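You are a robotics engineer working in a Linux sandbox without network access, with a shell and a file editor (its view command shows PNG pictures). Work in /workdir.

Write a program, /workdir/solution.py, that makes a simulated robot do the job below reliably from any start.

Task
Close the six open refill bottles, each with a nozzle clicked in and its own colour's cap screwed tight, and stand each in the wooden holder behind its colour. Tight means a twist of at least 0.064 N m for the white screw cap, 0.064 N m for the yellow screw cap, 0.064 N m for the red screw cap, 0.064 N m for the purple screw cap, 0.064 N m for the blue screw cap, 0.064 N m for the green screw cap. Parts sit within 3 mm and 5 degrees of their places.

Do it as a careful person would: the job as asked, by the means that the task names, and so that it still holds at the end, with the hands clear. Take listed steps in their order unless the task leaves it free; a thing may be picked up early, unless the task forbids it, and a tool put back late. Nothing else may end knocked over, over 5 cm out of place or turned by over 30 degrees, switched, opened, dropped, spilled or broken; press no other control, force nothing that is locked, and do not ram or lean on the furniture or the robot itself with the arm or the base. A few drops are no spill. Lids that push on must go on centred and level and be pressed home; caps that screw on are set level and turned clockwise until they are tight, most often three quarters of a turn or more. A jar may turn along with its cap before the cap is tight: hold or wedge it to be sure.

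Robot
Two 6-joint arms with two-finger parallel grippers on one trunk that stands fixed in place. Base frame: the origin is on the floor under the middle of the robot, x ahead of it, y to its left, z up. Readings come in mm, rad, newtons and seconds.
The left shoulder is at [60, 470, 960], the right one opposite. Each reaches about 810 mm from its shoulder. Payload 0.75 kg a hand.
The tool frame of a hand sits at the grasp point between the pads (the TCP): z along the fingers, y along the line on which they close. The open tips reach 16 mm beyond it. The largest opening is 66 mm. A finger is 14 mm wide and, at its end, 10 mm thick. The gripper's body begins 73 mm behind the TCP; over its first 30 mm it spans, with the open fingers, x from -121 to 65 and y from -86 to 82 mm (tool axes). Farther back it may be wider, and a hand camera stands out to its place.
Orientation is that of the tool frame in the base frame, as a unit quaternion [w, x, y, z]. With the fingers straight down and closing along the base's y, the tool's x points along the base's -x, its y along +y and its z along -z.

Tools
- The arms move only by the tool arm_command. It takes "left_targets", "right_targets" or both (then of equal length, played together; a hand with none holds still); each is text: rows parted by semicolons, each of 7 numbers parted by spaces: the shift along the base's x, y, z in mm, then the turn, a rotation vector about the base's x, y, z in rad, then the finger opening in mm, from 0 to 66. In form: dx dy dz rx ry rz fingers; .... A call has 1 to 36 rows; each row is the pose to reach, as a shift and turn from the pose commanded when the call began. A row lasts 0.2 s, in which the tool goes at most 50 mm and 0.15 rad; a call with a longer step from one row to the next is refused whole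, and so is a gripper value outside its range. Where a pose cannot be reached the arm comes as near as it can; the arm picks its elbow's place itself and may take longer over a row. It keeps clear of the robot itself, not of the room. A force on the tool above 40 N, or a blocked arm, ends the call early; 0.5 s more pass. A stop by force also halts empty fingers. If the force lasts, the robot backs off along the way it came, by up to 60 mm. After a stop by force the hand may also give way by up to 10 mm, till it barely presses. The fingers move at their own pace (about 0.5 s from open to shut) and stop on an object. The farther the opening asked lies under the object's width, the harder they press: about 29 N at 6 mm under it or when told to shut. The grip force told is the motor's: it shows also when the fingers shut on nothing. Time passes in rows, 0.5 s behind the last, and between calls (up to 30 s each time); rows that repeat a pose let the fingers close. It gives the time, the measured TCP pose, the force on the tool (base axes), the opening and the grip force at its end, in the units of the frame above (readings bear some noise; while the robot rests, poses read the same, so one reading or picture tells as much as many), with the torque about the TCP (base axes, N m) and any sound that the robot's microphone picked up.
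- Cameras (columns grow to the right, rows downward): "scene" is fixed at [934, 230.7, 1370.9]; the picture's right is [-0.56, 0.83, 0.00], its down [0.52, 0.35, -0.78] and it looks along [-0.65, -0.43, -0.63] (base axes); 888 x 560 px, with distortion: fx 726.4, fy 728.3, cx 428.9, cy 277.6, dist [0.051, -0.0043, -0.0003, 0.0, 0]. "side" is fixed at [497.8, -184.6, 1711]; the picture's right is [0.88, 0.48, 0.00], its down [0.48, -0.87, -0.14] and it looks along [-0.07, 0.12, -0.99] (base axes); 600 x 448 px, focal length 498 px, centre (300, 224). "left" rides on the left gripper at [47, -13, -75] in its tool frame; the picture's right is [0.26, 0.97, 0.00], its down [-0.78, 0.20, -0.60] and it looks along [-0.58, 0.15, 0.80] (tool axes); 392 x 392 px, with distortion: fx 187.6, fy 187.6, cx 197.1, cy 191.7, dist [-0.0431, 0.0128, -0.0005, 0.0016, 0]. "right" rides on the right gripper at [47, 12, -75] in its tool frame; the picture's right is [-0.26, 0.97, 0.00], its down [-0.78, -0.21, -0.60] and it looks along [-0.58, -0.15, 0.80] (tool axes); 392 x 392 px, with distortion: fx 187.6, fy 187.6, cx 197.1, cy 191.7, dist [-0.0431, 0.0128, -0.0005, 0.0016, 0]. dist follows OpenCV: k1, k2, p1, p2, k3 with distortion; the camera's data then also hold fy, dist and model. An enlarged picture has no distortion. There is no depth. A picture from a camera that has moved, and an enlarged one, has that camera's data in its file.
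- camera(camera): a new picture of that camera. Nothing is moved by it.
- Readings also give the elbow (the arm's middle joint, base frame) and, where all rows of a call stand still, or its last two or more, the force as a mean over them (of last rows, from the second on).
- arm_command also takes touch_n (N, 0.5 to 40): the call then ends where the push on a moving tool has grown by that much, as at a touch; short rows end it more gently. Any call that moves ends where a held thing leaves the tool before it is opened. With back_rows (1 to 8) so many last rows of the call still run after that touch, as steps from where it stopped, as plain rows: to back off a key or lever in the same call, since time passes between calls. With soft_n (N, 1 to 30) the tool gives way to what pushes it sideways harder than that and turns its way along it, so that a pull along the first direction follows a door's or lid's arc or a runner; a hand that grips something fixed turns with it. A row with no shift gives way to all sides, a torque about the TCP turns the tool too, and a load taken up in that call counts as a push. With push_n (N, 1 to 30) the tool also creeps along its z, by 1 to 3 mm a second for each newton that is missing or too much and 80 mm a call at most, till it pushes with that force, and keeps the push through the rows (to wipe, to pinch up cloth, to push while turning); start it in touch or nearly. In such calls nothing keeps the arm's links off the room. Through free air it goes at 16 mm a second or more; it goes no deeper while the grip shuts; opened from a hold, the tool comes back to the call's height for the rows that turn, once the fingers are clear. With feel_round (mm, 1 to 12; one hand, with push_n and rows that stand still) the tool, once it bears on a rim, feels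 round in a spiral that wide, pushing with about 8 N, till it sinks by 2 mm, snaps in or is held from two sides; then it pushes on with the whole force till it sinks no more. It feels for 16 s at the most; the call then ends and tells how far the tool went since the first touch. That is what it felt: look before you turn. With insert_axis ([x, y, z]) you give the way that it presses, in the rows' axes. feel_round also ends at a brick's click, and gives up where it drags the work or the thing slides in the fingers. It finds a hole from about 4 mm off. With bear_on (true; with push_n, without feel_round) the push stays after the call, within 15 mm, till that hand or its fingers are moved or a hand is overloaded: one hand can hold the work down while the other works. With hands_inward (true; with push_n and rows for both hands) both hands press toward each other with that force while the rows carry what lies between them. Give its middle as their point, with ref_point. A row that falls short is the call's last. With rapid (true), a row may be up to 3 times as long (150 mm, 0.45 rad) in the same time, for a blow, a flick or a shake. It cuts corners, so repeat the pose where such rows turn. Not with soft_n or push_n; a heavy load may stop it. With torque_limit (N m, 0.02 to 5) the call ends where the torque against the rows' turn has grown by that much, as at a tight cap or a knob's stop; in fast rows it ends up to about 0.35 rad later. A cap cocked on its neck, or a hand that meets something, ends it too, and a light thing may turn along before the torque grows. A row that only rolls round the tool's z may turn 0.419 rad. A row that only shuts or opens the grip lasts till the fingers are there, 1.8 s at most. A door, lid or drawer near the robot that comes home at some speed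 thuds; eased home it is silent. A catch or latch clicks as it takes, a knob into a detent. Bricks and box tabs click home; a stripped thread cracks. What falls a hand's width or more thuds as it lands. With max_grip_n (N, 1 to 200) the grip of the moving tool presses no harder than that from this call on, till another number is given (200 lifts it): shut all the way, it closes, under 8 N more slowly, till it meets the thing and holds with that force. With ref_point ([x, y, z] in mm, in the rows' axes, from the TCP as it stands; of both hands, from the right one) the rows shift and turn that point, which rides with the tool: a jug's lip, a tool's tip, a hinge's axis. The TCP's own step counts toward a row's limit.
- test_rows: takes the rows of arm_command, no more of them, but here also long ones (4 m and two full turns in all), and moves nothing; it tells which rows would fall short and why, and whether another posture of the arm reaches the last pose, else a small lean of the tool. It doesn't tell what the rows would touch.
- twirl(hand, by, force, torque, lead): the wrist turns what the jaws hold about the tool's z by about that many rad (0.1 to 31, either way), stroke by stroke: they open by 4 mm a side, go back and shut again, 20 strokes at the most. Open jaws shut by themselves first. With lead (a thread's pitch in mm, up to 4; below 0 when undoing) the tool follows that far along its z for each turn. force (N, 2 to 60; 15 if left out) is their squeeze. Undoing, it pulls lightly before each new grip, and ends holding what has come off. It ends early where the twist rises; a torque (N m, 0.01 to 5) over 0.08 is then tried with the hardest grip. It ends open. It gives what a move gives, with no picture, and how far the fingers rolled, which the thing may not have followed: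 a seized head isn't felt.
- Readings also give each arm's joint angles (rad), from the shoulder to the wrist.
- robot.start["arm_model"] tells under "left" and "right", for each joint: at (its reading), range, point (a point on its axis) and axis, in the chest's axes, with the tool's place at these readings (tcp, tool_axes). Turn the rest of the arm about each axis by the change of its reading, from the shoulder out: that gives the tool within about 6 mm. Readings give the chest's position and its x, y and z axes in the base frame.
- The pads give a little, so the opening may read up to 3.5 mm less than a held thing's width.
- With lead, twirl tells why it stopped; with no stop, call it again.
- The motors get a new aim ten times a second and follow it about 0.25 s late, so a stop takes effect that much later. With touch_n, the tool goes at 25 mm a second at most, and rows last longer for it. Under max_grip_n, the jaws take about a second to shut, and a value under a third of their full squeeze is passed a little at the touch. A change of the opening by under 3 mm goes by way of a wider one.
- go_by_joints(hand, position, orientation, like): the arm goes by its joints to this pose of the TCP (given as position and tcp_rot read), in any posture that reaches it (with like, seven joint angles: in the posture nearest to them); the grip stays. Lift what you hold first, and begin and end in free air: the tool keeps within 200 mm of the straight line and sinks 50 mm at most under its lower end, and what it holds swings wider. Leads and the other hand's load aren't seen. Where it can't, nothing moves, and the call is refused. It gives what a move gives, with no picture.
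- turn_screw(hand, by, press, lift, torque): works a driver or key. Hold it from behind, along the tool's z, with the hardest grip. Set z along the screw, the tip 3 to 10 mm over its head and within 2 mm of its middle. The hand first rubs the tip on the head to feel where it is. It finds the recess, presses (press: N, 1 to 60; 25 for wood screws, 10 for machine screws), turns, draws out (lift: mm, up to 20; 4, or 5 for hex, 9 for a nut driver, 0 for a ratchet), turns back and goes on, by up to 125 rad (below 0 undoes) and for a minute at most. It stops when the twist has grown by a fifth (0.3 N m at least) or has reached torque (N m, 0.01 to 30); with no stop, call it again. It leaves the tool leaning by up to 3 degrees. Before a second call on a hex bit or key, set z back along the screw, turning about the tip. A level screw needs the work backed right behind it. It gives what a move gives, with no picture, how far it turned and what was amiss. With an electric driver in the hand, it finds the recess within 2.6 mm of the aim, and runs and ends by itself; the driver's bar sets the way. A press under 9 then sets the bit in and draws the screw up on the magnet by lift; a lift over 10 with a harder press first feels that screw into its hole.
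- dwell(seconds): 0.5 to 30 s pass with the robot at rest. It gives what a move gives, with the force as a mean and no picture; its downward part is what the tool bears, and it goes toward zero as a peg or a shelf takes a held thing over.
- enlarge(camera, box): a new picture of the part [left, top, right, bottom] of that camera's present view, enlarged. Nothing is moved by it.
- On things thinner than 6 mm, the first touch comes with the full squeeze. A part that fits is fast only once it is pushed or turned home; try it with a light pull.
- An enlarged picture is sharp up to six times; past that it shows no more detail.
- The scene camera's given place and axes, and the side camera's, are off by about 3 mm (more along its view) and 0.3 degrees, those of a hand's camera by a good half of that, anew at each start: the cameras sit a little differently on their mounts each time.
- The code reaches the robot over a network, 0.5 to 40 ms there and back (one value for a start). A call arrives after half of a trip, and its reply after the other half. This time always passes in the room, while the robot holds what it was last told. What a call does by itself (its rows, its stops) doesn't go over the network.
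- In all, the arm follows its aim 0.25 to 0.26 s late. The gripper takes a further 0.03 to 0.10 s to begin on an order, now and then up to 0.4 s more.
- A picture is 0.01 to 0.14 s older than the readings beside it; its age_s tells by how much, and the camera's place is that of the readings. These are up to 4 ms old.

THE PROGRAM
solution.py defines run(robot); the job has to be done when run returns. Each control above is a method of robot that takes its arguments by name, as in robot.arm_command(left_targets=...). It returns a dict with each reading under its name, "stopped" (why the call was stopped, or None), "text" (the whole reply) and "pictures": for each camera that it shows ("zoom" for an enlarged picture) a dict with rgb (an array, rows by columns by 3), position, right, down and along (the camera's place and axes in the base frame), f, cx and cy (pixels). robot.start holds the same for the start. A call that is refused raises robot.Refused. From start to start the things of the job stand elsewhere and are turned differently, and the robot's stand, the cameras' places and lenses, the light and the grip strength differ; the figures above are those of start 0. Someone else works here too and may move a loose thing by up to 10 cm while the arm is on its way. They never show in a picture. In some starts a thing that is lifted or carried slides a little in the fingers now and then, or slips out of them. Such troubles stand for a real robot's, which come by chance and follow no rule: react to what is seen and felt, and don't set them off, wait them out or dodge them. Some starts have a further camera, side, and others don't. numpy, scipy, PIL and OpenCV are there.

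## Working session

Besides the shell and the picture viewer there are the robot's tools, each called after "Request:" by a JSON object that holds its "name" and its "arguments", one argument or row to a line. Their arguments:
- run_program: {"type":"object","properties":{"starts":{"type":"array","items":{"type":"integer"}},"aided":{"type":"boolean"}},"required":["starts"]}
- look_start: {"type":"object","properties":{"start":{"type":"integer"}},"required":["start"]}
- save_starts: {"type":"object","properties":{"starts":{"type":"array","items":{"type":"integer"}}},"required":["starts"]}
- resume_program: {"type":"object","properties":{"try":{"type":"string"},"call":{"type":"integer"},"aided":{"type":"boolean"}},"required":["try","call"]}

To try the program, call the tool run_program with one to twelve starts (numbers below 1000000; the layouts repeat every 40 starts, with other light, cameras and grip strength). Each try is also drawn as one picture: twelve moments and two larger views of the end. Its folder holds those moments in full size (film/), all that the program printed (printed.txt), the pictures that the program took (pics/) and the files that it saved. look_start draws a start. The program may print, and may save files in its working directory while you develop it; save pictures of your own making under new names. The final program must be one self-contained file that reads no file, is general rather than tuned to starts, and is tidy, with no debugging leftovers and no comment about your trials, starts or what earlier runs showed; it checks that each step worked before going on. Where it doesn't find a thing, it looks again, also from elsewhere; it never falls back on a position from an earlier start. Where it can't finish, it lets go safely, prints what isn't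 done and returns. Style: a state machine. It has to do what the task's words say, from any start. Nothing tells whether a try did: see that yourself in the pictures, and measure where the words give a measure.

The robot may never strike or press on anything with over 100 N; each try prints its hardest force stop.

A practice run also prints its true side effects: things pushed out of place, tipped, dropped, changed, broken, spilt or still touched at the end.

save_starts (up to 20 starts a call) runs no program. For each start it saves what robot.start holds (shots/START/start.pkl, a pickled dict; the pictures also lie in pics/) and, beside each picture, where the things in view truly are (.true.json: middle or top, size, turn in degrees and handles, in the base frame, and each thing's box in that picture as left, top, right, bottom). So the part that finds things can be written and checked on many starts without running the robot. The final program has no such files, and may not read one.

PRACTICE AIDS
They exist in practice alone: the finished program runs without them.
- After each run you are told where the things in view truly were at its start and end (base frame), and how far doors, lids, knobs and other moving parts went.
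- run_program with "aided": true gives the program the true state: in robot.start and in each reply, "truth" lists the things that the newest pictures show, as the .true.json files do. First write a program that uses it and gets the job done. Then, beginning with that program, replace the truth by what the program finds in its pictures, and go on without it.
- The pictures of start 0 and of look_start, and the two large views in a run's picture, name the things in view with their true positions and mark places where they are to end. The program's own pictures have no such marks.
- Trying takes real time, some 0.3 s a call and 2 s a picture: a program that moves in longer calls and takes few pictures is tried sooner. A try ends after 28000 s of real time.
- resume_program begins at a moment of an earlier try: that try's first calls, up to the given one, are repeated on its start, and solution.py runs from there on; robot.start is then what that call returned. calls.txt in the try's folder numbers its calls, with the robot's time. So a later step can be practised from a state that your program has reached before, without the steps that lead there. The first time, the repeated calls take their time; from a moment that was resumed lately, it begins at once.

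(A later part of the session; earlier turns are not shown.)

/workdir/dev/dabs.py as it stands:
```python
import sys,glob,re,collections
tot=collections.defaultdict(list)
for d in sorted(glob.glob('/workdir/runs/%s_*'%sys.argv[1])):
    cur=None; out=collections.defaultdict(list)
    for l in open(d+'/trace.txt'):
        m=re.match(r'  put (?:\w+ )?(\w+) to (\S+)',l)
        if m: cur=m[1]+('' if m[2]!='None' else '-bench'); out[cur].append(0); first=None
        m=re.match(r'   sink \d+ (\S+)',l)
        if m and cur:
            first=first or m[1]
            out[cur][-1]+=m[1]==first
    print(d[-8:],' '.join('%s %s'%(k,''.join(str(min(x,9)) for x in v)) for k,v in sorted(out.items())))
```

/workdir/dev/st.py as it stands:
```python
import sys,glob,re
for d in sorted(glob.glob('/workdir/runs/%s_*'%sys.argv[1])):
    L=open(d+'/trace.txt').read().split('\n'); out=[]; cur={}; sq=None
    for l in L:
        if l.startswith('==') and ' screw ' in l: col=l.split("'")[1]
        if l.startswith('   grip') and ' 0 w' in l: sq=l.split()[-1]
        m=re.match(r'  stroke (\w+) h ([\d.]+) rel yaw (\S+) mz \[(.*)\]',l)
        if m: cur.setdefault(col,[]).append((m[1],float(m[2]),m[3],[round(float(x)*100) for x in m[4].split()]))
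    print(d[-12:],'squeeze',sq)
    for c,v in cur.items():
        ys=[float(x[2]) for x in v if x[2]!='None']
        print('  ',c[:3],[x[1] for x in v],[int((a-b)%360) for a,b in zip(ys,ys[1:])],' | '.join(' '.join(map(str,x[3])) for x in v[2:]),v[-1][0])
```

Request:
{"name": "run_program", "arguments": {
  "starts": [45,56,57,58,61,72,48,49,50,51,52,53],
  "aided": true
}}

```text
start 45: the program ran to its end; ended at 1649 s after 1340 calls; force stops 0; side effects: none; picture: runs/036_start45/film.png
truly, at the start (base frame, mm): wooden bottle holder middle [532.0, -18.0, 762.0], turned -89.0 degrees; white refill bottle middle [461.0, -129.0, 785.0], turned -104.0 degrees; yellow refill bottle middle [448.0, 57.0, 785.0], turned -113.0 degrees; red refill bottle middle [438.0, -266.0, 785.0], turned -94.0 degrees; purple refill bottle middle [459.0, 9.0, 785.0], turned -90.0 degrees; blue refill bottle middle [423.0, -185.0, 785.0], turned -105.0 degrees; green refill bottle middle [470.0, -78.0, 785.0], turned -77.0 degrees; dropper nozzle middle [507.0, -213.0, 770.0], turned -97.0 degrees; white screw cap middle [394.0, 4.0, 770.0], turned -97.0 degrees; dropper nozzle middle [503.0, -247.0, 770.0], turned -97.0 degrees; yellow screw cap middle [370.0, -179.0, 770.0], turned -110.0 degrees; dropper nozzle middle [499.0, -280.0, 770.0], turned -97.0 degrees; red screw cap middle [381.0, 130.0, 770.0], turned -85.0 degrees; dropper nozzle middle [541.0, -217.0, 770.0], turned -97.0 degrees; purple screw cap middle [448.0, -317.0, 770.0], turned -101.0 degrees; dropper nozzle middle [537.0, -251.0, 770.0], turned -97.0 degrees
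truly, at the end (base frame, mm): wooden bottle holder middle [534.0, -16.0, 762.0], turned -89.0 degrees; white refill bottle middle [539.0, 96.0, 791.0], turned 89.0 degrees; yellow refill bottle middle [540.0, 51.0, 791.0], turned 134.0 degrees; red refill bottle middle [541.0, 6.0, 791.0], turned 113.0 degrees; purple refill bottle middle [542.0, -38.0, 791.0], turned 141.0 degrees; blue refill bottle middle [542.0, -83.0, 791.0], turned -153.0 degrees; green refill bottle middle [543.0, -128.0, 791.0], turned -155.0 degrees; dropper nozzle middle [539.0, 95.0, 834.0], turned 59.0 degrees; white screw cap middle [539.0, 96.0, 832.0], turned 146.0 degrees; dropper nozzle middle [540.0, 51.0, 833.0], turned 72.0 degrees; yellow screw cap middle [540.0, 51.0, 832.0], turned -163.0 degrees; dropper nozzle middle [541.0, 6.0, 834.0], turned 97.0 degrees; red screw cap middle [541.0, 6.0, 832.0], turned 158.0 degrees; dropper nozzle middle [542.0, -83.0, 833.0], turned 177.0 degrees; purple screw cap middle [542.0, -38.0, 832.0], turned 81.0 degrees; dropper nozzle middle [542.0, -38.0, 833.0], turned 61.0 degrees

start 56: the program ran to its end; ended at 1770 s after 1430 calls; force stops 0; side effects: none; picture: runs/036_start56/film.png
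truly, at the start (base frame, mm): wooden bottle holder middle [484.0, -39.0, 762.0], turned -91.0 degrees; white refill bottle middle [421.0, -116.0, 785.0], turned -88.0 degrees; yellow refill bottle middle [395.0, 101.0, 785.0], turned -52.0 degrees; red refill bottle middle [378.0, -260.0, 785.0], turned -95.0 degrees; purple refill bottle middle [410.0, 29.0, 785.0], turned 27.0 degrees; blue refill bottle middle [406.0, -177.0, 785.0], turned -80.0 degrees; green refill bottle middle [408.0, -39.0, 785.0], turned -45.0 degrees; dropper nozzle middle [451.0, -221.0, 770.0], turned -85.0 degrees; white screw cap middle [305.0, -10.0, 770.0], turned -104.0 degrees; dropper nozzle middle [455.0, -255.0, 770.0], turned -85.0 degrees; yellow screw cap middle [320.0, -217.0, 770.0], turned -93.0 degrees; dropper nozzle middle [412.0, -293.0, 756.0], turned -44.0 degrees; red screw cap middle [327.0, 108.0, 770.0], turned -178.0 degrees; dropper nozzle middle [485.0, -218.0, 770.0], turned -85.0 degrees; purple screw cap middle [399.0, -312.0, 770.0], turned -81.0 degrees; dropper nozzle middle [488.0, -252.0, 770.0], turned -85.0 degrees
truly, at the end (base frame, mm): wooden bottle holder middle [484.0, -39.0, 762.0], turned -90.0 degrees; white refill bottle middle [491.0, 73.0, 791.0], turned 80.0 degrees; yellow refill bottle middle [489.0, 29.0, 791.0], turned 105.0 degrees; red refill bottle middle [490.0, -16.0, 791.0], turned 175.0 degrees; purple refill bottle middle [490.0, -60.0, 791.0], turned -81.0 degrees; blue refill bottle middle [490.0, -105.0, 791.0], turned -110.0 degrees; green refill bottle middle [489.0, -151.0, 791.0], turned -111.0 degrees; dropper nozzle middle [491.0, 73.0, 833.0], turned 84.0 degrees; white screw cap middle [491.0, 73.0,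 832.0], turned 112.0 degrees; dropper nozzle middle [490.0, -16.0, 834.0], turned -174.0 degrees; yellow screw cap middle [489.0, 29.0, 832.0], turned 161.0 degrees; dropper nozzle middle [488.0, -151.0, 834.0], turned -74.0 degrees; red screw cap middle [490.0, -16.0, 832.0], turned 22.0 degrees; dropper nozzle middle [490.0, -60.0, 834.0], turned -166.0 degrees; purple screw cap middle [490.0, -60.0, 832.0], turned 101.0 degrees; dropper nozzle middle [489.0, 29.0, 834.0], turned 50.0 degrees
222 Trouble: there is no way to carry the nozzle to its place.
251 Trouble: there is no way to carry the nozzle to its place.
372 Trouble: there is no way to carry the nozzle to its place.
399 Trouble: there is no way to carry the nozzle to its place.
518 Trouble: there is no way to carry the nozzle to its place.
611 Trouble: the purple cap does not go in.
692 Trouble: the purple cap does not go in.
1299 Trouble: the fingers did not close properly on the green cap.

start 57: the program ran to its end; ended at 1910 s after 1407 calls; force stops 0; side effects: rb red nozzle on the floor; picture: runs/036_start57/film.png
truly, at the start (base frame, mm): wooden bottle holder middle [477.0, -134.0, 762.0], turned -93.0 degrees; white refill bottle middle [402.0, -230.0, 785.0], turned -109.0 degrees; yellow refill bottle middle [412.0, -26.0, 785.0], turned -90.0 degrees; red refill bottle middle [400.0, -372.0, 785.0], turned -96.0 degrees; purple refill bottle middle [389.0, -112.0, 785.0], turned -72.0 degrees; blue refill bottle middle [391.0, -303.0, 785.0], turned -101.0 degrees; green refill bottle middle [407.0, -166.0, 785.0], turned -75.0 degrees; dropper nozzle middle [454.0, -311.0, 770.0], turned -93.0 degrees; white screw cap middle [333.0, -118.0, 770.0],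 turned -123.0 degrees; dropper nozzle middle [451.0, -345.0, 770.0], turned -93.0 degrees; yellow screw cap middle [333.0, -276.0, 770.0], turned -94.0 degrees; dropper nozzle middle [445.0, -430.0, 756.0], turned -151.0 degrees; red screw cap middle [348.0, -50.0, 770.0], turned 55.0 degrees; dropper nozzle middle [487.0, -313.0, 770.0], turned -93.0 degrees; purple screw cap middle [348.0, -391.0, 770.0], turned 66.0 degrees; dropper nozzle middle [485.0, -347.0, 770.0], turned -93.0 degrees
truly, at the end (base frame, mm): wooden bottle holder middle [478.0, -134.0, 762.0], turned -93.0 degrees; white refill bottle middle [491.0, -21.0, 791.0], turned -17.0 degrees; yellow refill bottle middle [488.0, -66.0, 791.0], turned 112.0 degrees; red refill bottle middle [486.0, -111.0, 791.0], turned 178.0 degrees; purple refill bottle middle [483.0, -156.0, 791.0], turned 152.0 degrees; blue refill bottle middle [479.0, -201.0, 791.0], turned 165.0 degrees; green refill bottle middle [407.0, -166.0, 785.0], turned -75.0 degrees; dropper nozzle middle [488.0, -66.0, 833.0], turned 129.0 degrees; white screw cap middle [491.0, -21.0, 832.0], turned -31.0 degrees; dropper nozzle middle [491.0, -21.0, 833.0], turned 22.0 degrees; yellow screw cap middle [488.0, -66.0, 832.0], turned -144.0 degrees; dropper nozzle middle [335.0, -629.0, 6.0], turned 101.0 degrees; red screw cap middle [486.0, -111.0, 832.0], turned -78.0 degrees; dropper nozzle middle [486.0, -111.0, 833.0], turned -14.0 degrees; purple screw cap middle [483.0, -156.0, 832.0], turned -45.0 degrees; dropper nozzle middle [483.0, -156.0, 834.0], turned 21.0 degrees
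135 Trouble: the fingers did not close properly on the nozzle.
142 Trouble: the nozzle is no longer where it was.
259 The nozzle was not found.
370 Trouble: there is no nozzle for the green bottle.
442 Trouble: there is no nozzle for the green bottle.
565 Trouble: there is no nozzle for the green bottle.
664 Trouble: there is no nozzle for the green bottle.
793 Trouble: there is no nozzle for the green bottle.
836 Trouble: there is no nozzle for the green bottle.
965 Trouble: there is no nozzle for the green bottle.
995 Trouble: there is no nozzle for the green bottle.
1110 Trouble: there is no nozzle for the green bottle.
1157 Trouble: there is no nozzle for the green bottle.
1282 Trouble: there is no nozzle for the green bottle.
1283 Trouble: there is no nozzle for the green bottle.
1283 Trouble: there is no nozzle for the green bottle.
1406 The nozzle was not found.
1407 Not done: the green bottle has no nozzle clicked in.

start 58: the program ran to its end; ended at 1628 s after 1364 calls; force stops 0; side effects: none; picture: runs/036_start58/film.png
truly, at the start (base frame, mm): wooden bottle holder middle [427.0, 51.0, 762.0], turned -95.0 degrees; white refill bottle middle [350.0, -90.0, 785.0], turned -105.0 degrees; yellow refill bottle middle [340.0, 117.0, 785.0], turned -91.0 degrees; red refill bottle middle [352.0, -203.0, 785.0], turned -116.0 degrees; purple refill bottle middle [344.0, 63.0, 785.0], turned -84.0 degrees; blue refill bottle middle [407.0, -168.0, 785.0], turned 89.0 degrees; green refill bottle middle [351.0, -17.0, 785.0], turned -84.0 degrees; dropper nozzle middle [509.0, -47.0, 770.0], turned -101.0 degrees; white screw cap middle [296.0, 48.0, 770.0], turned -73.0 degrees; dropper nozzle middle [502.0, -80.0, 770.0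], turned -101.0 degrees; yellow screw cap middle [268.0, -167.0, 770.0], turned -101.0 degrees; dropper nozzle middle [496.0, -113.0, 770.0], turned -101.0 degrees; red screw cap middle [259.0, 117.0, 770.0], turned -58.0 degrees; dropper nozzle middle [542.0, -53.0, 770.0], turned -101.0 degrees; purple screw cap middle [345.0, -138.0, 770.0], turned -81.0 degrees; dropper nozzle middle [536.0, -87.0, 770.0], turned -101.0 degrees
truly, at the end (base frame, mm): wooden bottle holder middle [428.0, 51.0, 762.0], turned -95.0 degrees; white refill bottle middle [444.0, 163.0, 791.0], turned 50.0 degrees; yellow refill bottle middle [439.0, 118.0, 791.0], turned 141.0 degrees; red refill bottle middle [434.0, 73.0, 791.0], turned 50.0 degrees; purple refill bottle middle [432.0, 27.0, 791.0], turned 116.0 degrees; blue refill bottle middle [429.0, -16.0, 791.0], turned -105.0 degrees; green refill bottle middle [425.0, -61.0, 791.0], turned 129.0 degrees; dropper nozzle middle [439.0, 118.0, 833.0], turned -147.0 degrees; white screw cap middle [444.0, 163.0, 832.0], turned 94.0 degrees; dropper nozzle middle [429.0, -16.0, 833.0], turned -114.0 degrees; yellow screw cap middle [439.0, 118.0, 832.0], turned 83.0 degrees; dropper nozzle middle [432.0, 28.0, 833.0], turned -164.0 degrees; red screw cap middle [434.0, 73.0, 832.0], turned 59.0 degrees; dropper nozzle middle [444.0, 163.0, 833.0], turned -177.0 degrees; purple screw cap middle [432.0, 27.0, 832.0], turned -2.0 degrees; dropper nozzle middle [425.0, -61.0, 833.0], turned 169.0 degrees
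757 Trouble: the red bottle slipped out of the fingers.
761 Trouble: there is no way to carry the red bottle to its place.
817 Trouble: there is no way to carry the red bottle to its place.
938 Trouble: there is no way to carry the red bottle to its place.
985 Trouble: there is no way to carry the red bottle to its place.

start 61: the program ran to its end; ended at 2620 s after 1818 calls; force stops 0; side effects: none; picture: runs/036_start61/film.png
truly, at the start (base frame, mm): wooden bottle holder middle [633.0, -103.0, 762.0], turned -94.0 degrees; white refill bottle middle [540.0, -170.0, 785.0], turned 130.0 degrees; yellow refill bottle middle [623.0, 81.0, 785.0], turned -93.0 degrees; red refill bottle middle [527.0, -291.0, 785.0], turned -99.0 degrees; purple refill bottle middle [532.0, -3.0, 785.0], turned -8.0 degrees; blue refill bottle middle [541.0, -228.0, 785.0], turned -116.0 degrees; green refill bottle middle [552.0, -67.0, 785.0], turned -66.0 degrees; dropper nozzle middle [603.0, -274.0, 770.0], turned -90.0 degrees; white screw cap middle [466.0, -42.0, 770.0], turned 37.0 degrees; dropper nozzle middle [603.0, -308.0, 770.0], turned -90.0 degrees; yellow screw cap middle [464.0, -253.0, 770.0], turned -74.0 degrees; dropper nozzle middle [603.0, -342.0, 770.0], turned -90.0 degrees; red screw cap middle [457.0, 29.0, 770.0], turned 86.0 degrees; dropper nozzle middle [637.0, -274.0, 770.0], turned -90.0 degrees; purple screw cap middle [466.0, -329.0, 770.0], turned -121.0 degrees; dropper nozzle middle [637.0, -308.0, 770.0], turned -90.0 degrees
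truly, at the end (base frame, mm): wooden bottle holder middle [632.0, -102.0, 762.0], turned -93.0 degrees; white refill bottle middle [644.0, 10.0, 791.0], turned -6.0 degrees; yellow refill bottle middle [642.0, -34.0, 791.0], turned -105.0 degrees; red refill bottle middle [638.0, -80.0, 791.0], turned -103.0 degrees; purple refill bottle middle [636.0, -126.0, 791.0], turned -152.0 degrees; blue refill bottle middle [635.0, -170.0, 791.0], turned -142.0 degrees; green refill bottle middle [573.0, -53.0, 772.0], turned -81.0 degrees; dropper nozzle middle [642.0, -35.0, 834.0], turned -115.0 degrees; white screw cap middle [644.0, 10.0, 832.0], turned -98.0 degrees; dropper nozzle middle [644.0, 10.0, 833.0], turned 133.0 degrees; yellow screw cap middle [642.0, -34.0, 832.0], turned -66.0 degrees; dropper nozzle middle [638.0, -80.0, 833.0], turned -104.0 degrees; red screw cap middle [638.0, -80.0, 832.0], turned -50.0 degrees; dropper nozzle middle [636.0, -126.0, 833.0], turned 162.0 degrees; purple screw cap middle [636.0, -126.0, 832.0], turned -106.0 degrees; dropper nozzle middle [614.0, -48.0, 784.0], turned -91.0 degrees
279 Trouble: the nozzle does not show where it should be.
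1356 Trouble: the green bottle slipped out of the fingers.
1580 The green bottle was not found.
1817 The green bottle was not found.
1818 Not done: the green bottle has no cap on.

start 72: the program ran to its end; ended at 1519 s after 1336 calls; force stops 0; side effects: none; picture: runs/036_start72/film.png
truly, at the start (base frame, mm): wooden bottle holder middle [524.0, -22.0, 762.0], turned -88.0 degrees; white refill bottle middle [427.0, -132.0, 785.0], turned -89.0 degrees; yellow refill bottle middle [442.0, 64.0, 785.0], turned -71.0 degrees; red refill bottle middle [440.0, -261.0, 785.0], turned -81.0 degrees; purple refill bottle middle [447.0, 1.0, 785.0], turned -87.0 degrees; blue refill bottle middle [454.0, -196.0, 785.0], turned -129.0 degrees; green refill bottle middle [458.0, -54.0, 785.0], turned -87.0 degrees; dropper nozzle middle [508.0, -231.0, 770.0], turned -94.0 degrees; white screw cap middle [376.0, 12.0, 770.0], turned 24.0 degrees; dropper nozzle middle [506.0, -265.0, 770.0], turned -94.0 degrees; yellow screw cap middle [403.0, -209.0, 770.0], turned -99.0 degrees; dropper nozzle middle [457.0, -299.0, 756.0], turned -68.0 degrees; red screw cap middle [396.0, 98.0, 770.0], turned -89.0 degrees; dropper nozzle middle [542.0, -233.0, 770.0], turned -94.0 degrees; purple screw cap middle [370.0, -266.0, 770.0], turned -98.0 degrees; dropper nozzle middle [540.0, -267.0, 770.0], turned -94.0 degrees
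truly, at the end (base frame, mm): wooden bottle holder middle [524.0, -21.0, 762.0], turned -87.0 degrees; white refill bottle middle [524.0, 92.0, 791.0], turned 148.0 degrees; yellow refill bottle middle [528.0, 46.0, 791.0], turned 148.0 degrees; red refill bottle middle [530.0, 2.0, 791.0], turned -53.0 degrees; purple refill bottle middle [531.0, -44.0, 791.0], turned 171.0 degrees; blue refill bottle middle [534.0, -87.0, 791.0], turned 78.0 degrees; green refill bottle middle [536.0, -134.0, 791.0], turned 139.0 degrees; dropper nozzle middle [530.0, 1.0, 833.0], turned -52.0 degrees; white screw cap middle [524.0, 92.0, 832.0], turned -111.0 degrees; dropper nozzle middle [531.0, -44.0, 833.0], turned 177.0 degrees; yellow screw cap middle [528.0, 46.0, 832.0], turned -152.0 degrees; dropper nozzle middle [536.0, -134.0, 833.0], turned -139.0 degrees; red screw cap middle [530.0, 2.0, 832.0], turned 142.0 degrees; dropper nozzle middle [534.0, -87.0, 833.0], turned 106.0 degrees; purple screw cap middle [531.0, -44.0, 832.0], turned 138.0 degrees; dropper nozzle middle [528.0, 46.0, 833.0], turned -62.0 degrees
237 Trouble: there is no way to carry the nozzle to its place.
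275 Trouble: there is no way to carry the nozzle to its place.
1138 Trouble: the white bottle slipped out of the fingers.

start 48: the program ran to its end; ended at 1611 s after 1361 calls; force stops 0; side effects: none; picture: runs/036_start48/film.png
truly, at the start (base frame, mm): wooden bottle holder middle [515.0, 4.0, 762.0], turned -91.0 degrees; white refill bottle middle [449.0, -66.0, 785.0], turned -90.0 degrees; yellow refill bottle middle [445.0, 124.0, 785.0], turned -98.0 degrees; red refill bottle middle [437.0, -204.0, 785.0], turned -87.0 degrees; purple refill bottle middle [437.0, 47.0, 785.0], turned -75.0 degrees; blue refill bottle middle [449.0, -129.0, 785.0], turned -108.0 degrees; green refill bottle middle [445.0, -13.0, 785.0], turned -74.0 degrees; dropper nozzle middle [508.0, -188.0, 770.0], turned -89.0 degrees; white screw cap middle [378.0, 42.0, 770.0], turned -79.0 degrees; dropper nozzle middle [508.0, -222.0, 770.0], turned -89.0 degrees; yellow screw cap middle [371.0, -142.0, 770.0], turned -91.0 degrees; dropper nozzle middle [509.0, -256.0, 770.0], turned -89.0 degrees; red screw cap middle [384.0, 165.0, 770.0], turned -90.0 degrees; dropper nozzle middle [542.0, -188.0, 770.0], turned -89.0 degrees; purple screw cap middle [363.0, -242.0, 770.0], turned -38.0 degrees; dropper nozzle middle [542.0, -222.0, 770.0], turned -89.0 degrees
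truly, at the end (base frame, mm): wooden bottle holder middle [515.0, 4.0, 762.0], turned -91.0 degrees; white refill bottle middle [523.0, 116.0, 791.0], turned 129.0 degrees; yellow refill bottle middle [522.0, 71.0, 791.0], turned 29.0 degrees; red refill bottle middle [521.0, 26.0, 791.0], turned 133.0 degrees; purple refill bottle middle [520.0, -19.0, 791.0], turned 107.0 degrees; blue refill bottle middle [520.0, -63.0, 791.0], turned 166.0 degrees; green refill bottle middle [520.0, -108.0, 791.0], turned -173.0 degrees; dropper nozzle middle [520.0, -19.0, 833.0], turned 127.0 degrees; white screw cap middle [523.0, 116.0, 832.0], turned 117.0 degrees; dropper nozzle middle [520.0, -63.0, 834.0], turned 134.0 degrees; yellow screw cap middle [522.0, 71.0, 832.0], turned 108.0 degrees; dropper nozzle middle [521.0, 27.0, 833.0], turned 151.0 degrees; red screw cap middle [521.0, 26.0, 832.0], turned -172.0 degrees; dropper nozzle middle [522.0, 71.0, 833.0], turned 29.0 degrees; purple screw cap middle [520.0, -19.0, 832.0], turned 96.0 degrees; dropper nozzle middle [523.0, 116.0, 833.0], turned 98.0 degrees

start 49: the program ran to its end; ended at 1547 s after 1399 calls; force stops 0; side effects: none; picture: runs/036_start49/film.png
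truly, at the start (base frame, mm): wooden bottle holder middle [591.0, -31.0, 762.0], turned -91.0 degrees; white refill bottle middle [479.0, -130.0, 785.0], turned -105.0 degrees; yellow refill bottle middle [501.0, 135.0, 785.0], turned -78.0 degrees; red refill bottle middle [479.0, -262.0, 785.0], turned -107.0 degrees; purple refill bottle middle [500.0, 27.0, 785.0], turned -78.0 degrees; blue refill bottle middle [476.0, -191.0, 785.0], turned -93.0 degrees; green refill bottle middle [508.0, -50.0, 785.0], turned -67.0 degrees; dropper nozzle middle [539.0, -239.0, 770.0], turned -91.0 degrees; white screw cap middle [414.0, -9.0, 770.0], turned -109.0 degrees; dropper nozzle middle [538.0, -273.0, 770.0], turned -91.0 degrees; yellow screw cap middle [416.0, -188.0, 770.0], turned -99.0 degrees; dropper nozzle middle [537.0, -307.0, 770.0], turned -91.0 degrees; red screw cap middle [438.0, 117.0, 770.0], turned -113.0 degrees; dropper nozzle middle [573.0, -240.0, 770.0], turned -91.0 degrees; purple screw cap middle [420.0, -250.0, 770.0], turned -108.0 degrees; dropper nozzle middle [572.0, -274.0, 770.0], turned -91.0 degrees
truly, at the end (base frame, mm): wooden bottle holder middle [590.0, -31.0, 762.0], turned -90.0 degrees; white refill bottle middle [597.0, 82.0, 791.0], turned 88.0 degrees; yellow refill bottle middle [596.0, 36.0, 791.0], turned -178.0 degrees; red refill bottle middle [596.0, -8.0, 791.0], turned -155.0 degrees; purple refill bottle middle [595.0, -54.0, 791.0], turned -169.0 degrees; blue refill bottle middle [596.0, -99.0, 791.0], turned -61.0 degrees; green refill bottle middle [596.0, -143.0, 791.0], turned 151.0 degrees; dropper nozzle middle [595.0, -54.0, 833.0], turned -79.0 degrees; white screw cap middle [597.0, 82.0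, 832.0], turned 96.0 degrees; dropper nozzle middle [597.0, -8.0, 834.0], turned -136.0 degrees; yellow screw cap middle [596.0, 36.0, 832.0], turned -155.0 degrees; dropper nozzle middle [596.0, 36.0, 834.0], turned 123.0 degrees; red screw cap middle [596.0, -8.0, 832.0], turned 67.0 degrees; dropper nozzle middle [596.0, -99.0, 834.0], turned -47.0 degrees; purple screw cap middle [595.0, -54.0, 832.0], turned -164.0 degrees; dropper nozzle middle [597.0, 82.0, 833.0], turned 104.0 degrees
255 Trouble: the nozzle in the green bottle has not clicked in.
288 Trouble: the nozzle in the green bottle has not clicked in.
312 Trouble: the nozzle in the green bottle has not clicked in.
340 Trouble: the nozzle in the green bottle has not clicked in.
627 Trouble: the fingers did not close properly on the yellow cap.

start 50: the program ran to its end; ended at 1704 s after 1309 calls; force stops 0; side effects: none; picture: runs/036_start50/film.png
truly, at the start (base frame, mm): wooden bottle holder middle [530.0, -30.0, 762.0], turned -84.0 degrees; white refill bottle middle [457.0, -144.0, 785.0], turned -92.0 degrees; yellow refill bottle middle [449.0, 79.0, 785.0], turned -112.0 degrees; red refill bottle middle [437.0, -261.0, 785.0], turned -97.0 degrees; purple refill bottle middle [427.0, 16.0, 785.0], turned -87.0 degrees; blue refill bottle middle [423.0, -211.0, 785.0], turned -101.0 degrees; green refill bottle middle [455.0, -47.0, 785.0], turned -77.0 degrees; dropper nozzle middle [503.0, -224.0, 770.0], turned -90.0 degrees; white screw cap middle [368.0, 8.0, 770.0], turned -78.0 degrees; dropper nozzle middle [503.0, -258.0, 770.0], turned -90.0 degrees; yellow screw cap middle [357.0, -184.0, 770.0], turned 90.0 degrees; dropper nozzle middle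 [503.0, -292.0, 770.0], turned -90.0 degrees; red screw cap middle [365.0, 67.0, 770.0], turned -111.0 degrees; dropper nozzle middle [537.0, -224.0, 770.0], turned -90.0 degrees; purple screw cap middle [391.0, -274.0, 770.0], turned -96.0 degrees; dropper nozzle middle [537.0, -258.0, 770.0], turned -90.0 degrees
truly, at the end (base frame, mm): wooden bottle holder middle [530.0, -30.0, 762.0], turned -84.0 degrees; white refill bottle middle [458.0, -144.0, 785.0], turned -92.0 degrees; yellow refill bottle middle [529.0, 38.0, 791.0], turned 26.0 degrees; red refill bottle middle [534.0, -7.0, 791.0], turned 59.0 degrees; purple refill bottle middle [539.0, -51.0, 791.0], turned 178.0 degrees; blue refill bottle middle [543.0, -97.0, 791.0], turned 113.0 degrees; green refill bottle middle [547.0, -140.0, 791.0], turned 169.0 degrees; dropper nozzle middle [539.0, -51.0, 833.0], turned 115.0 degrees; white screw cap middle [499.0, 45.0, 794.0], turned -102.0 degrees; dropper nozzle middle [547.0, -140.0, 833.0], turned -127.0 degrees; yellow screw cap middle [529.0, 38.0, 832.0], turned 21.0 degrees; dropper nozzle middle [529.0, 38.0, 833.0], turned -21.0 degrees; red screw cap middle [534.0, -7.0, 832.0], turned 141.0 degrees; dropper nozzle middle [534.0, -7.0, 834.0], turned 67.0 degrees; purple screw cap middle [539.0, -51.0, 832.0], turned 119.0 degrees; dropper nozzle middle [543.0, -97.0, 833.0], turned 107.0 degrees
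246 Trouble: the nozzle does not show where it should be.
1006 Trouble: the white cap slipped out of the fingers.
1114 Trouble: there is no way to carry the white cap to its place.
1153 Trouble: there is no way to carry the white cap to its place.
1297 Trouble: there is no way to carry the white cap to its place.
1298 Trouble: there is no way to carry the white cap to its place.
1298 Trouble: there is no way to carry the white cap to its place.
1309 Not done: the white bottle has no cap on.

start 51: the program ran to its end; ended at 1873 s after 1540 calls; force stops 0; side effects: none; picture: runs/036_start51/film.png
truly, at the start (base frame, mm): wooden bottle holder middle [586.0, 5.0, 762.0], turned -93.0 degrees; white refill bottle middle [497.0, -50.0, 785.0], turned -70.0 degrees; yellow refill bottle middle [559.0, 182.0, 785.0], turned -65.0 degrees; red refill bottle middle [489.0, -243.0, 785.0], turned -87.0 degrees; purple refill bottle middle [493.0, 101.0, 785.0], turned -69.0 degrees; blue refill bottle middle [492.0, -134.0, 785.0], turned -92.0 degrees; green refill bottle middle [490.0, 17.0, 785.0], turned 113.0 degrees; dropper nozzle middle [540.0, -189.0, 770.0], turned -91.0 degrees; white screw cap middle [437.0, 48.0, 770.0], turned -93.0 degrees; dropper nozzle middle [540.0, -223.0, 770.0], turned -91.0 degrees; yellow screw cap middle [415.0, -147.0, 770.0], turned -76.0 degrees; dropper nozzle middle [539.0, -257.0, 770.0], turned -91.0 degrees; red screw cap middle [489.0, 191.0, 770.0], turned -98.0 degrees; dropper nozzle middle [574.0, -190.0, 770.0], turned -91.0 degrees; purple screw cap middle [425.0, -225.0, 770.0], turned -112.0 degrees; dropper nozzle middle [574.0, -224.0, 770.0], turned -91.0 degrees
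truly, at the end (base frame, mm): wooden bottle holder middle [588.0, 5.0, 762.0], turned -93.0 degrees; white refill bottle middle [601.0, 116.0, 791.0], turned 104.0 degrees; yellow refill bottle middle [599.0, 71.0, 791.0], turned 85.0 degrees; red refill bottle middle [596.0, 26.0, 791.0], turned 15.0 degrees; purple refill bottle middle [593.0, -18.0, 791.0], turned -40.0 degrees; blue refill bottle middle [591.0, -63.0, 791.0], turned 117.0 degrees; green refill bottle middle [589.0, -108.0, 791.0], turned 18.0 degrees; dropper nozzle middle [601.0, 116.0, 833.0], turned 56.0 degrees; white screw cap middle [601.0, 116.0, 832.0], turned 33.0 degrees; dropper nozzle middle [591.0, -63.0, 834.0], turned 97.0 degrees; yellow screw cap middle [599.0, 71.0, 832.0], turned 123.0 degrees; dropper nozzle middle [596.0, 26.0, 834.0], turned -1.0 degrees; red screw cap middle [596.0, 26.0, 832.0], turned 17.0 degrees; dropper nozzle middle [589.0, -108.0, 833.0], turned -152.0 degrees; purple screw cap middle [593.0, -18.0, 832.0], turned -11.0 degrees; dropper nozzle middle [593.0, -18.0, 833.0], turned -93.0 degrees
457 Trouble: the purple cap does not show where it should be.

start 52: the program ran to its end; ended at 1908 s after 1646 calls; force stops 0; side effects: none; picture: runs/036_start52/film.png
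truly, at the start (base frame, mm): wooden bottle holder middle [480.0, -45.0, 762.0], turned -91.0 degrees; white refill bottle middle [473.0, -233.0, 785.0], turned -96.0 degrees; yellow refill bottle middle [385.0, 31.0, 785.0], turned -6.0 degrees; red refill bottle middle [392.0, -347.0, 785.0], turned -101.0 degrees; purple refill bottle middle [398.0, -46.0, 785.0], turned -65.0 degrees; blue refill bottle middle [384.0, -259.0, 785.0], turned -97.0 degrees; green refill bottle middle [383.0, -170.0, 785.0], turned -89.0 degrees; dropper nozzle middle [452.0, -282.0, 770.0], turned -85.0 degrees; white screw cap middle [393.0, -115.0, 770.0], turned -6.0 degrees; dropper nozzle middle [455.0, -316.0, 770.0], turned -85.0 degrees; yellow screw cap middle [327.0, -258.0, 770.0], turned -97.0 degrees; dropper nozzle middle [458.0, -350.0, 770.0], turned -85.0 degrees; red screw cap middle [375.0, 88.0, 770.0], turned -78.0 degrees; dropper nozzle middle [486.0, -280.0, 770.0], turned -85.0 degrees; purple screw cap middle [319.0, -336.0, 770.0], turned -87.0 degrees; dropper nozzle middle [489.0, -313.0, 770.0], turned -85.0 degrees
truly, at the end (base frame, mm): wooden bottle holder middle [479.0, -45.0, 762.0], turned -92.0 degrees; white refill bottle middle [490.0, 68.0, 791.0], turned 102.0 degrees; yellow refill bottle middle [488.0, 23.0, 791.0], turned 129.0 degrees; red refill bottle middle [486.0, -21.0, 791.0], turned 119.0 degrees; purple refill bottle middle [484.0, -67.0, 791.0], turned -123.0 degrees; blue refill bottle middle [483.0, -112.0, 791.0], turned 123.0 degrees; green refill bottle middle [481.0, -157.0, 791.0], turned -167.0 degrees; dropper nozzle middle [490.0, 68.0, 833.0], turned 113.0 degrees; white screw cap middle [490.0, 68.0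, 832.0], turned 120.0 degrees; dropper nozzle middle [484.0, -67.0, 833.0], turned 169.0 degrees; yellow screw cap middle [488.0, 23.0, 832.0], turned 98.0 degrees; dropper nozzle middle [488.0, 23.0, 833.0], turned 14.0 degrees; red screw cap middle [486.0, -21.0, 832.0], turned -85.0 degrees; dropper nozzle middle [486.0, -21.0, 833.0], turned 135.0 degrees; purple screw cap middle [484.0, -67.0, 832.0], turned 144.0 degrees; dropper nozzle middle [483.0, -112.0, 833.0], turned 148.0 degrees
881 Trouble: the white cap does not go in.
966 Trouble: the white cap does not go in.

start 53: the program ran to its end; ended at 1462 s after 1294 calls; force stops 0; side effects: none; picture: runs/036_start53/film.png
truly, at the start (base frame, mm): wooden bottle holder middle [629.0, -66.0, 762.0], turned -94.0 degrees; white refill bottle middle [557.0, -211.0, 785.0], turned -92.0 degrees; yellow refill bottle middle [525.0, 39.0, 785.0], turned -84.0 degrees; red refill bottle middle [549.0, -316.0, 785.0], turned -92.0 degrees; purple refill bottle middle [558.0, -41.0, 785.0], turned -48.0 degrees; blue refill bottle middle [547.0, -266.0, 785.0], turned -7.0 degrees; green refill bottle middle [545.0, -101.0, 785.0], turned -80.0 degrees; dropper nozzle middle [598.0, -256.0, 770.0], turned -93.0 degrees; white screw cap middle [475.0, -74.0, 770.0], turned -88.0 degrees; dropper nozzle middle [597.0, -290.0, 770.0], turned -93.0 degrees; yellow screw cap middle [495.0, -249.0, 770.0], turned -91.0 degrees; dropper nozzle middle [595.0, -324.0, 770.0], turned -93.0 degrees; red screw cap middle [469.0, 10.0, 770.0], turned -104.0 degrees; dropper nozzle middle [632.0, -257.0, 770.0], turned -93.0 degrees; purple screw cap middle [503.0, -367.0, 770.0], turned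 106.0 degrees; dropper nozzle middle [631.0, -291.0, 770.0], turned -93.0 degrees
truly, at the end (base frame, mm): wooden bottle holder middle [630.0, -66.0, 762.0], turned -94.0 degrees; white refill bottle middle [645.0, 45.0, 791.0], turned -175.0 degrees; yellow refill bottle middle [527.0, 39.0, 785.0], turned -84.0 degrees; red refill bottle middle [638.0, -44.0, 791.0], turned 167.0 degrees; purple refill bottle middle [635.0, -89.0, 791.0], turned -85.0 degrees; blue refill bottle middle [632.0, -133.0, 791.0], turned -172.0 degrees; green refill bottle middle [628.0, -178.0, 791.0], turned 143.0 degrees; dropper nozzle middle [638.0, -44.0, 833.0], turned 177.0 degrees; white screw cap middle [645.0, 45.0, 832.0], turned -147.0 degrees; dropper nozzle middle [645.0, 45.0, 833.0], turned 173.0 degrees; yellow screw cap middle [495.0, -249.0, 770.0], turned -91.0 degrees; dropper nozzle middle [631.0, -134.0, 834.0], turned -40.0 degrees; red screw cap middle [638.0, -44.0, 832.0], turned 155.0 degrees; dropper nozzle middle [635.0, -89.0, 833.0], turned -165.0 degrees; purple screw cap middle [635.0, -89.0, 832.0], turned -14.0 degrees; dropper nozzle middle [527.0, 39.0, 827.0], turned -140.0 degrees
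287 Trouble: there is no place to screw the cap on the yellow bottle.
341 Trouble: there is no place to screw the cap on the yellow bottle.
474 Trouble: there is no place to screw the cap on the yellow bottle.
520 Trouble: there is no place to screw the cap on the yellow bottle.
570 Trouble: there is no place to screw the cap on the yellow bottle.
703 Trouble: there is no place to screw the cap on the yellow bottle.
733 Trouble: there is no place to screw the cap on the yellow bottle.
766 Trouble: there is no place to screw the cap on the yellow bottle.
900 Trouble: there is no place to screw the cap on the yellow bottle.
938 Trouble: there is no place to screw the cap on the yellow bottle.
1070 Trouble: there is no place to screw the cap on the yellow bottle.
1102 Trouble: there is no place to screw the cap on the yellow bottle.
1147 Trouble: there is no place to screw the cap on the yellow bottle.
1286 Trouble: there is no place to screw the cap on the yellow bottle.
1287 Trouble: there is no place to screw the cap on the yellow bottle.
1287 Trouble: there is no place to screw the cap on the yellow bottle.
1294 Not done: the yellow bottle has no cap on.
```

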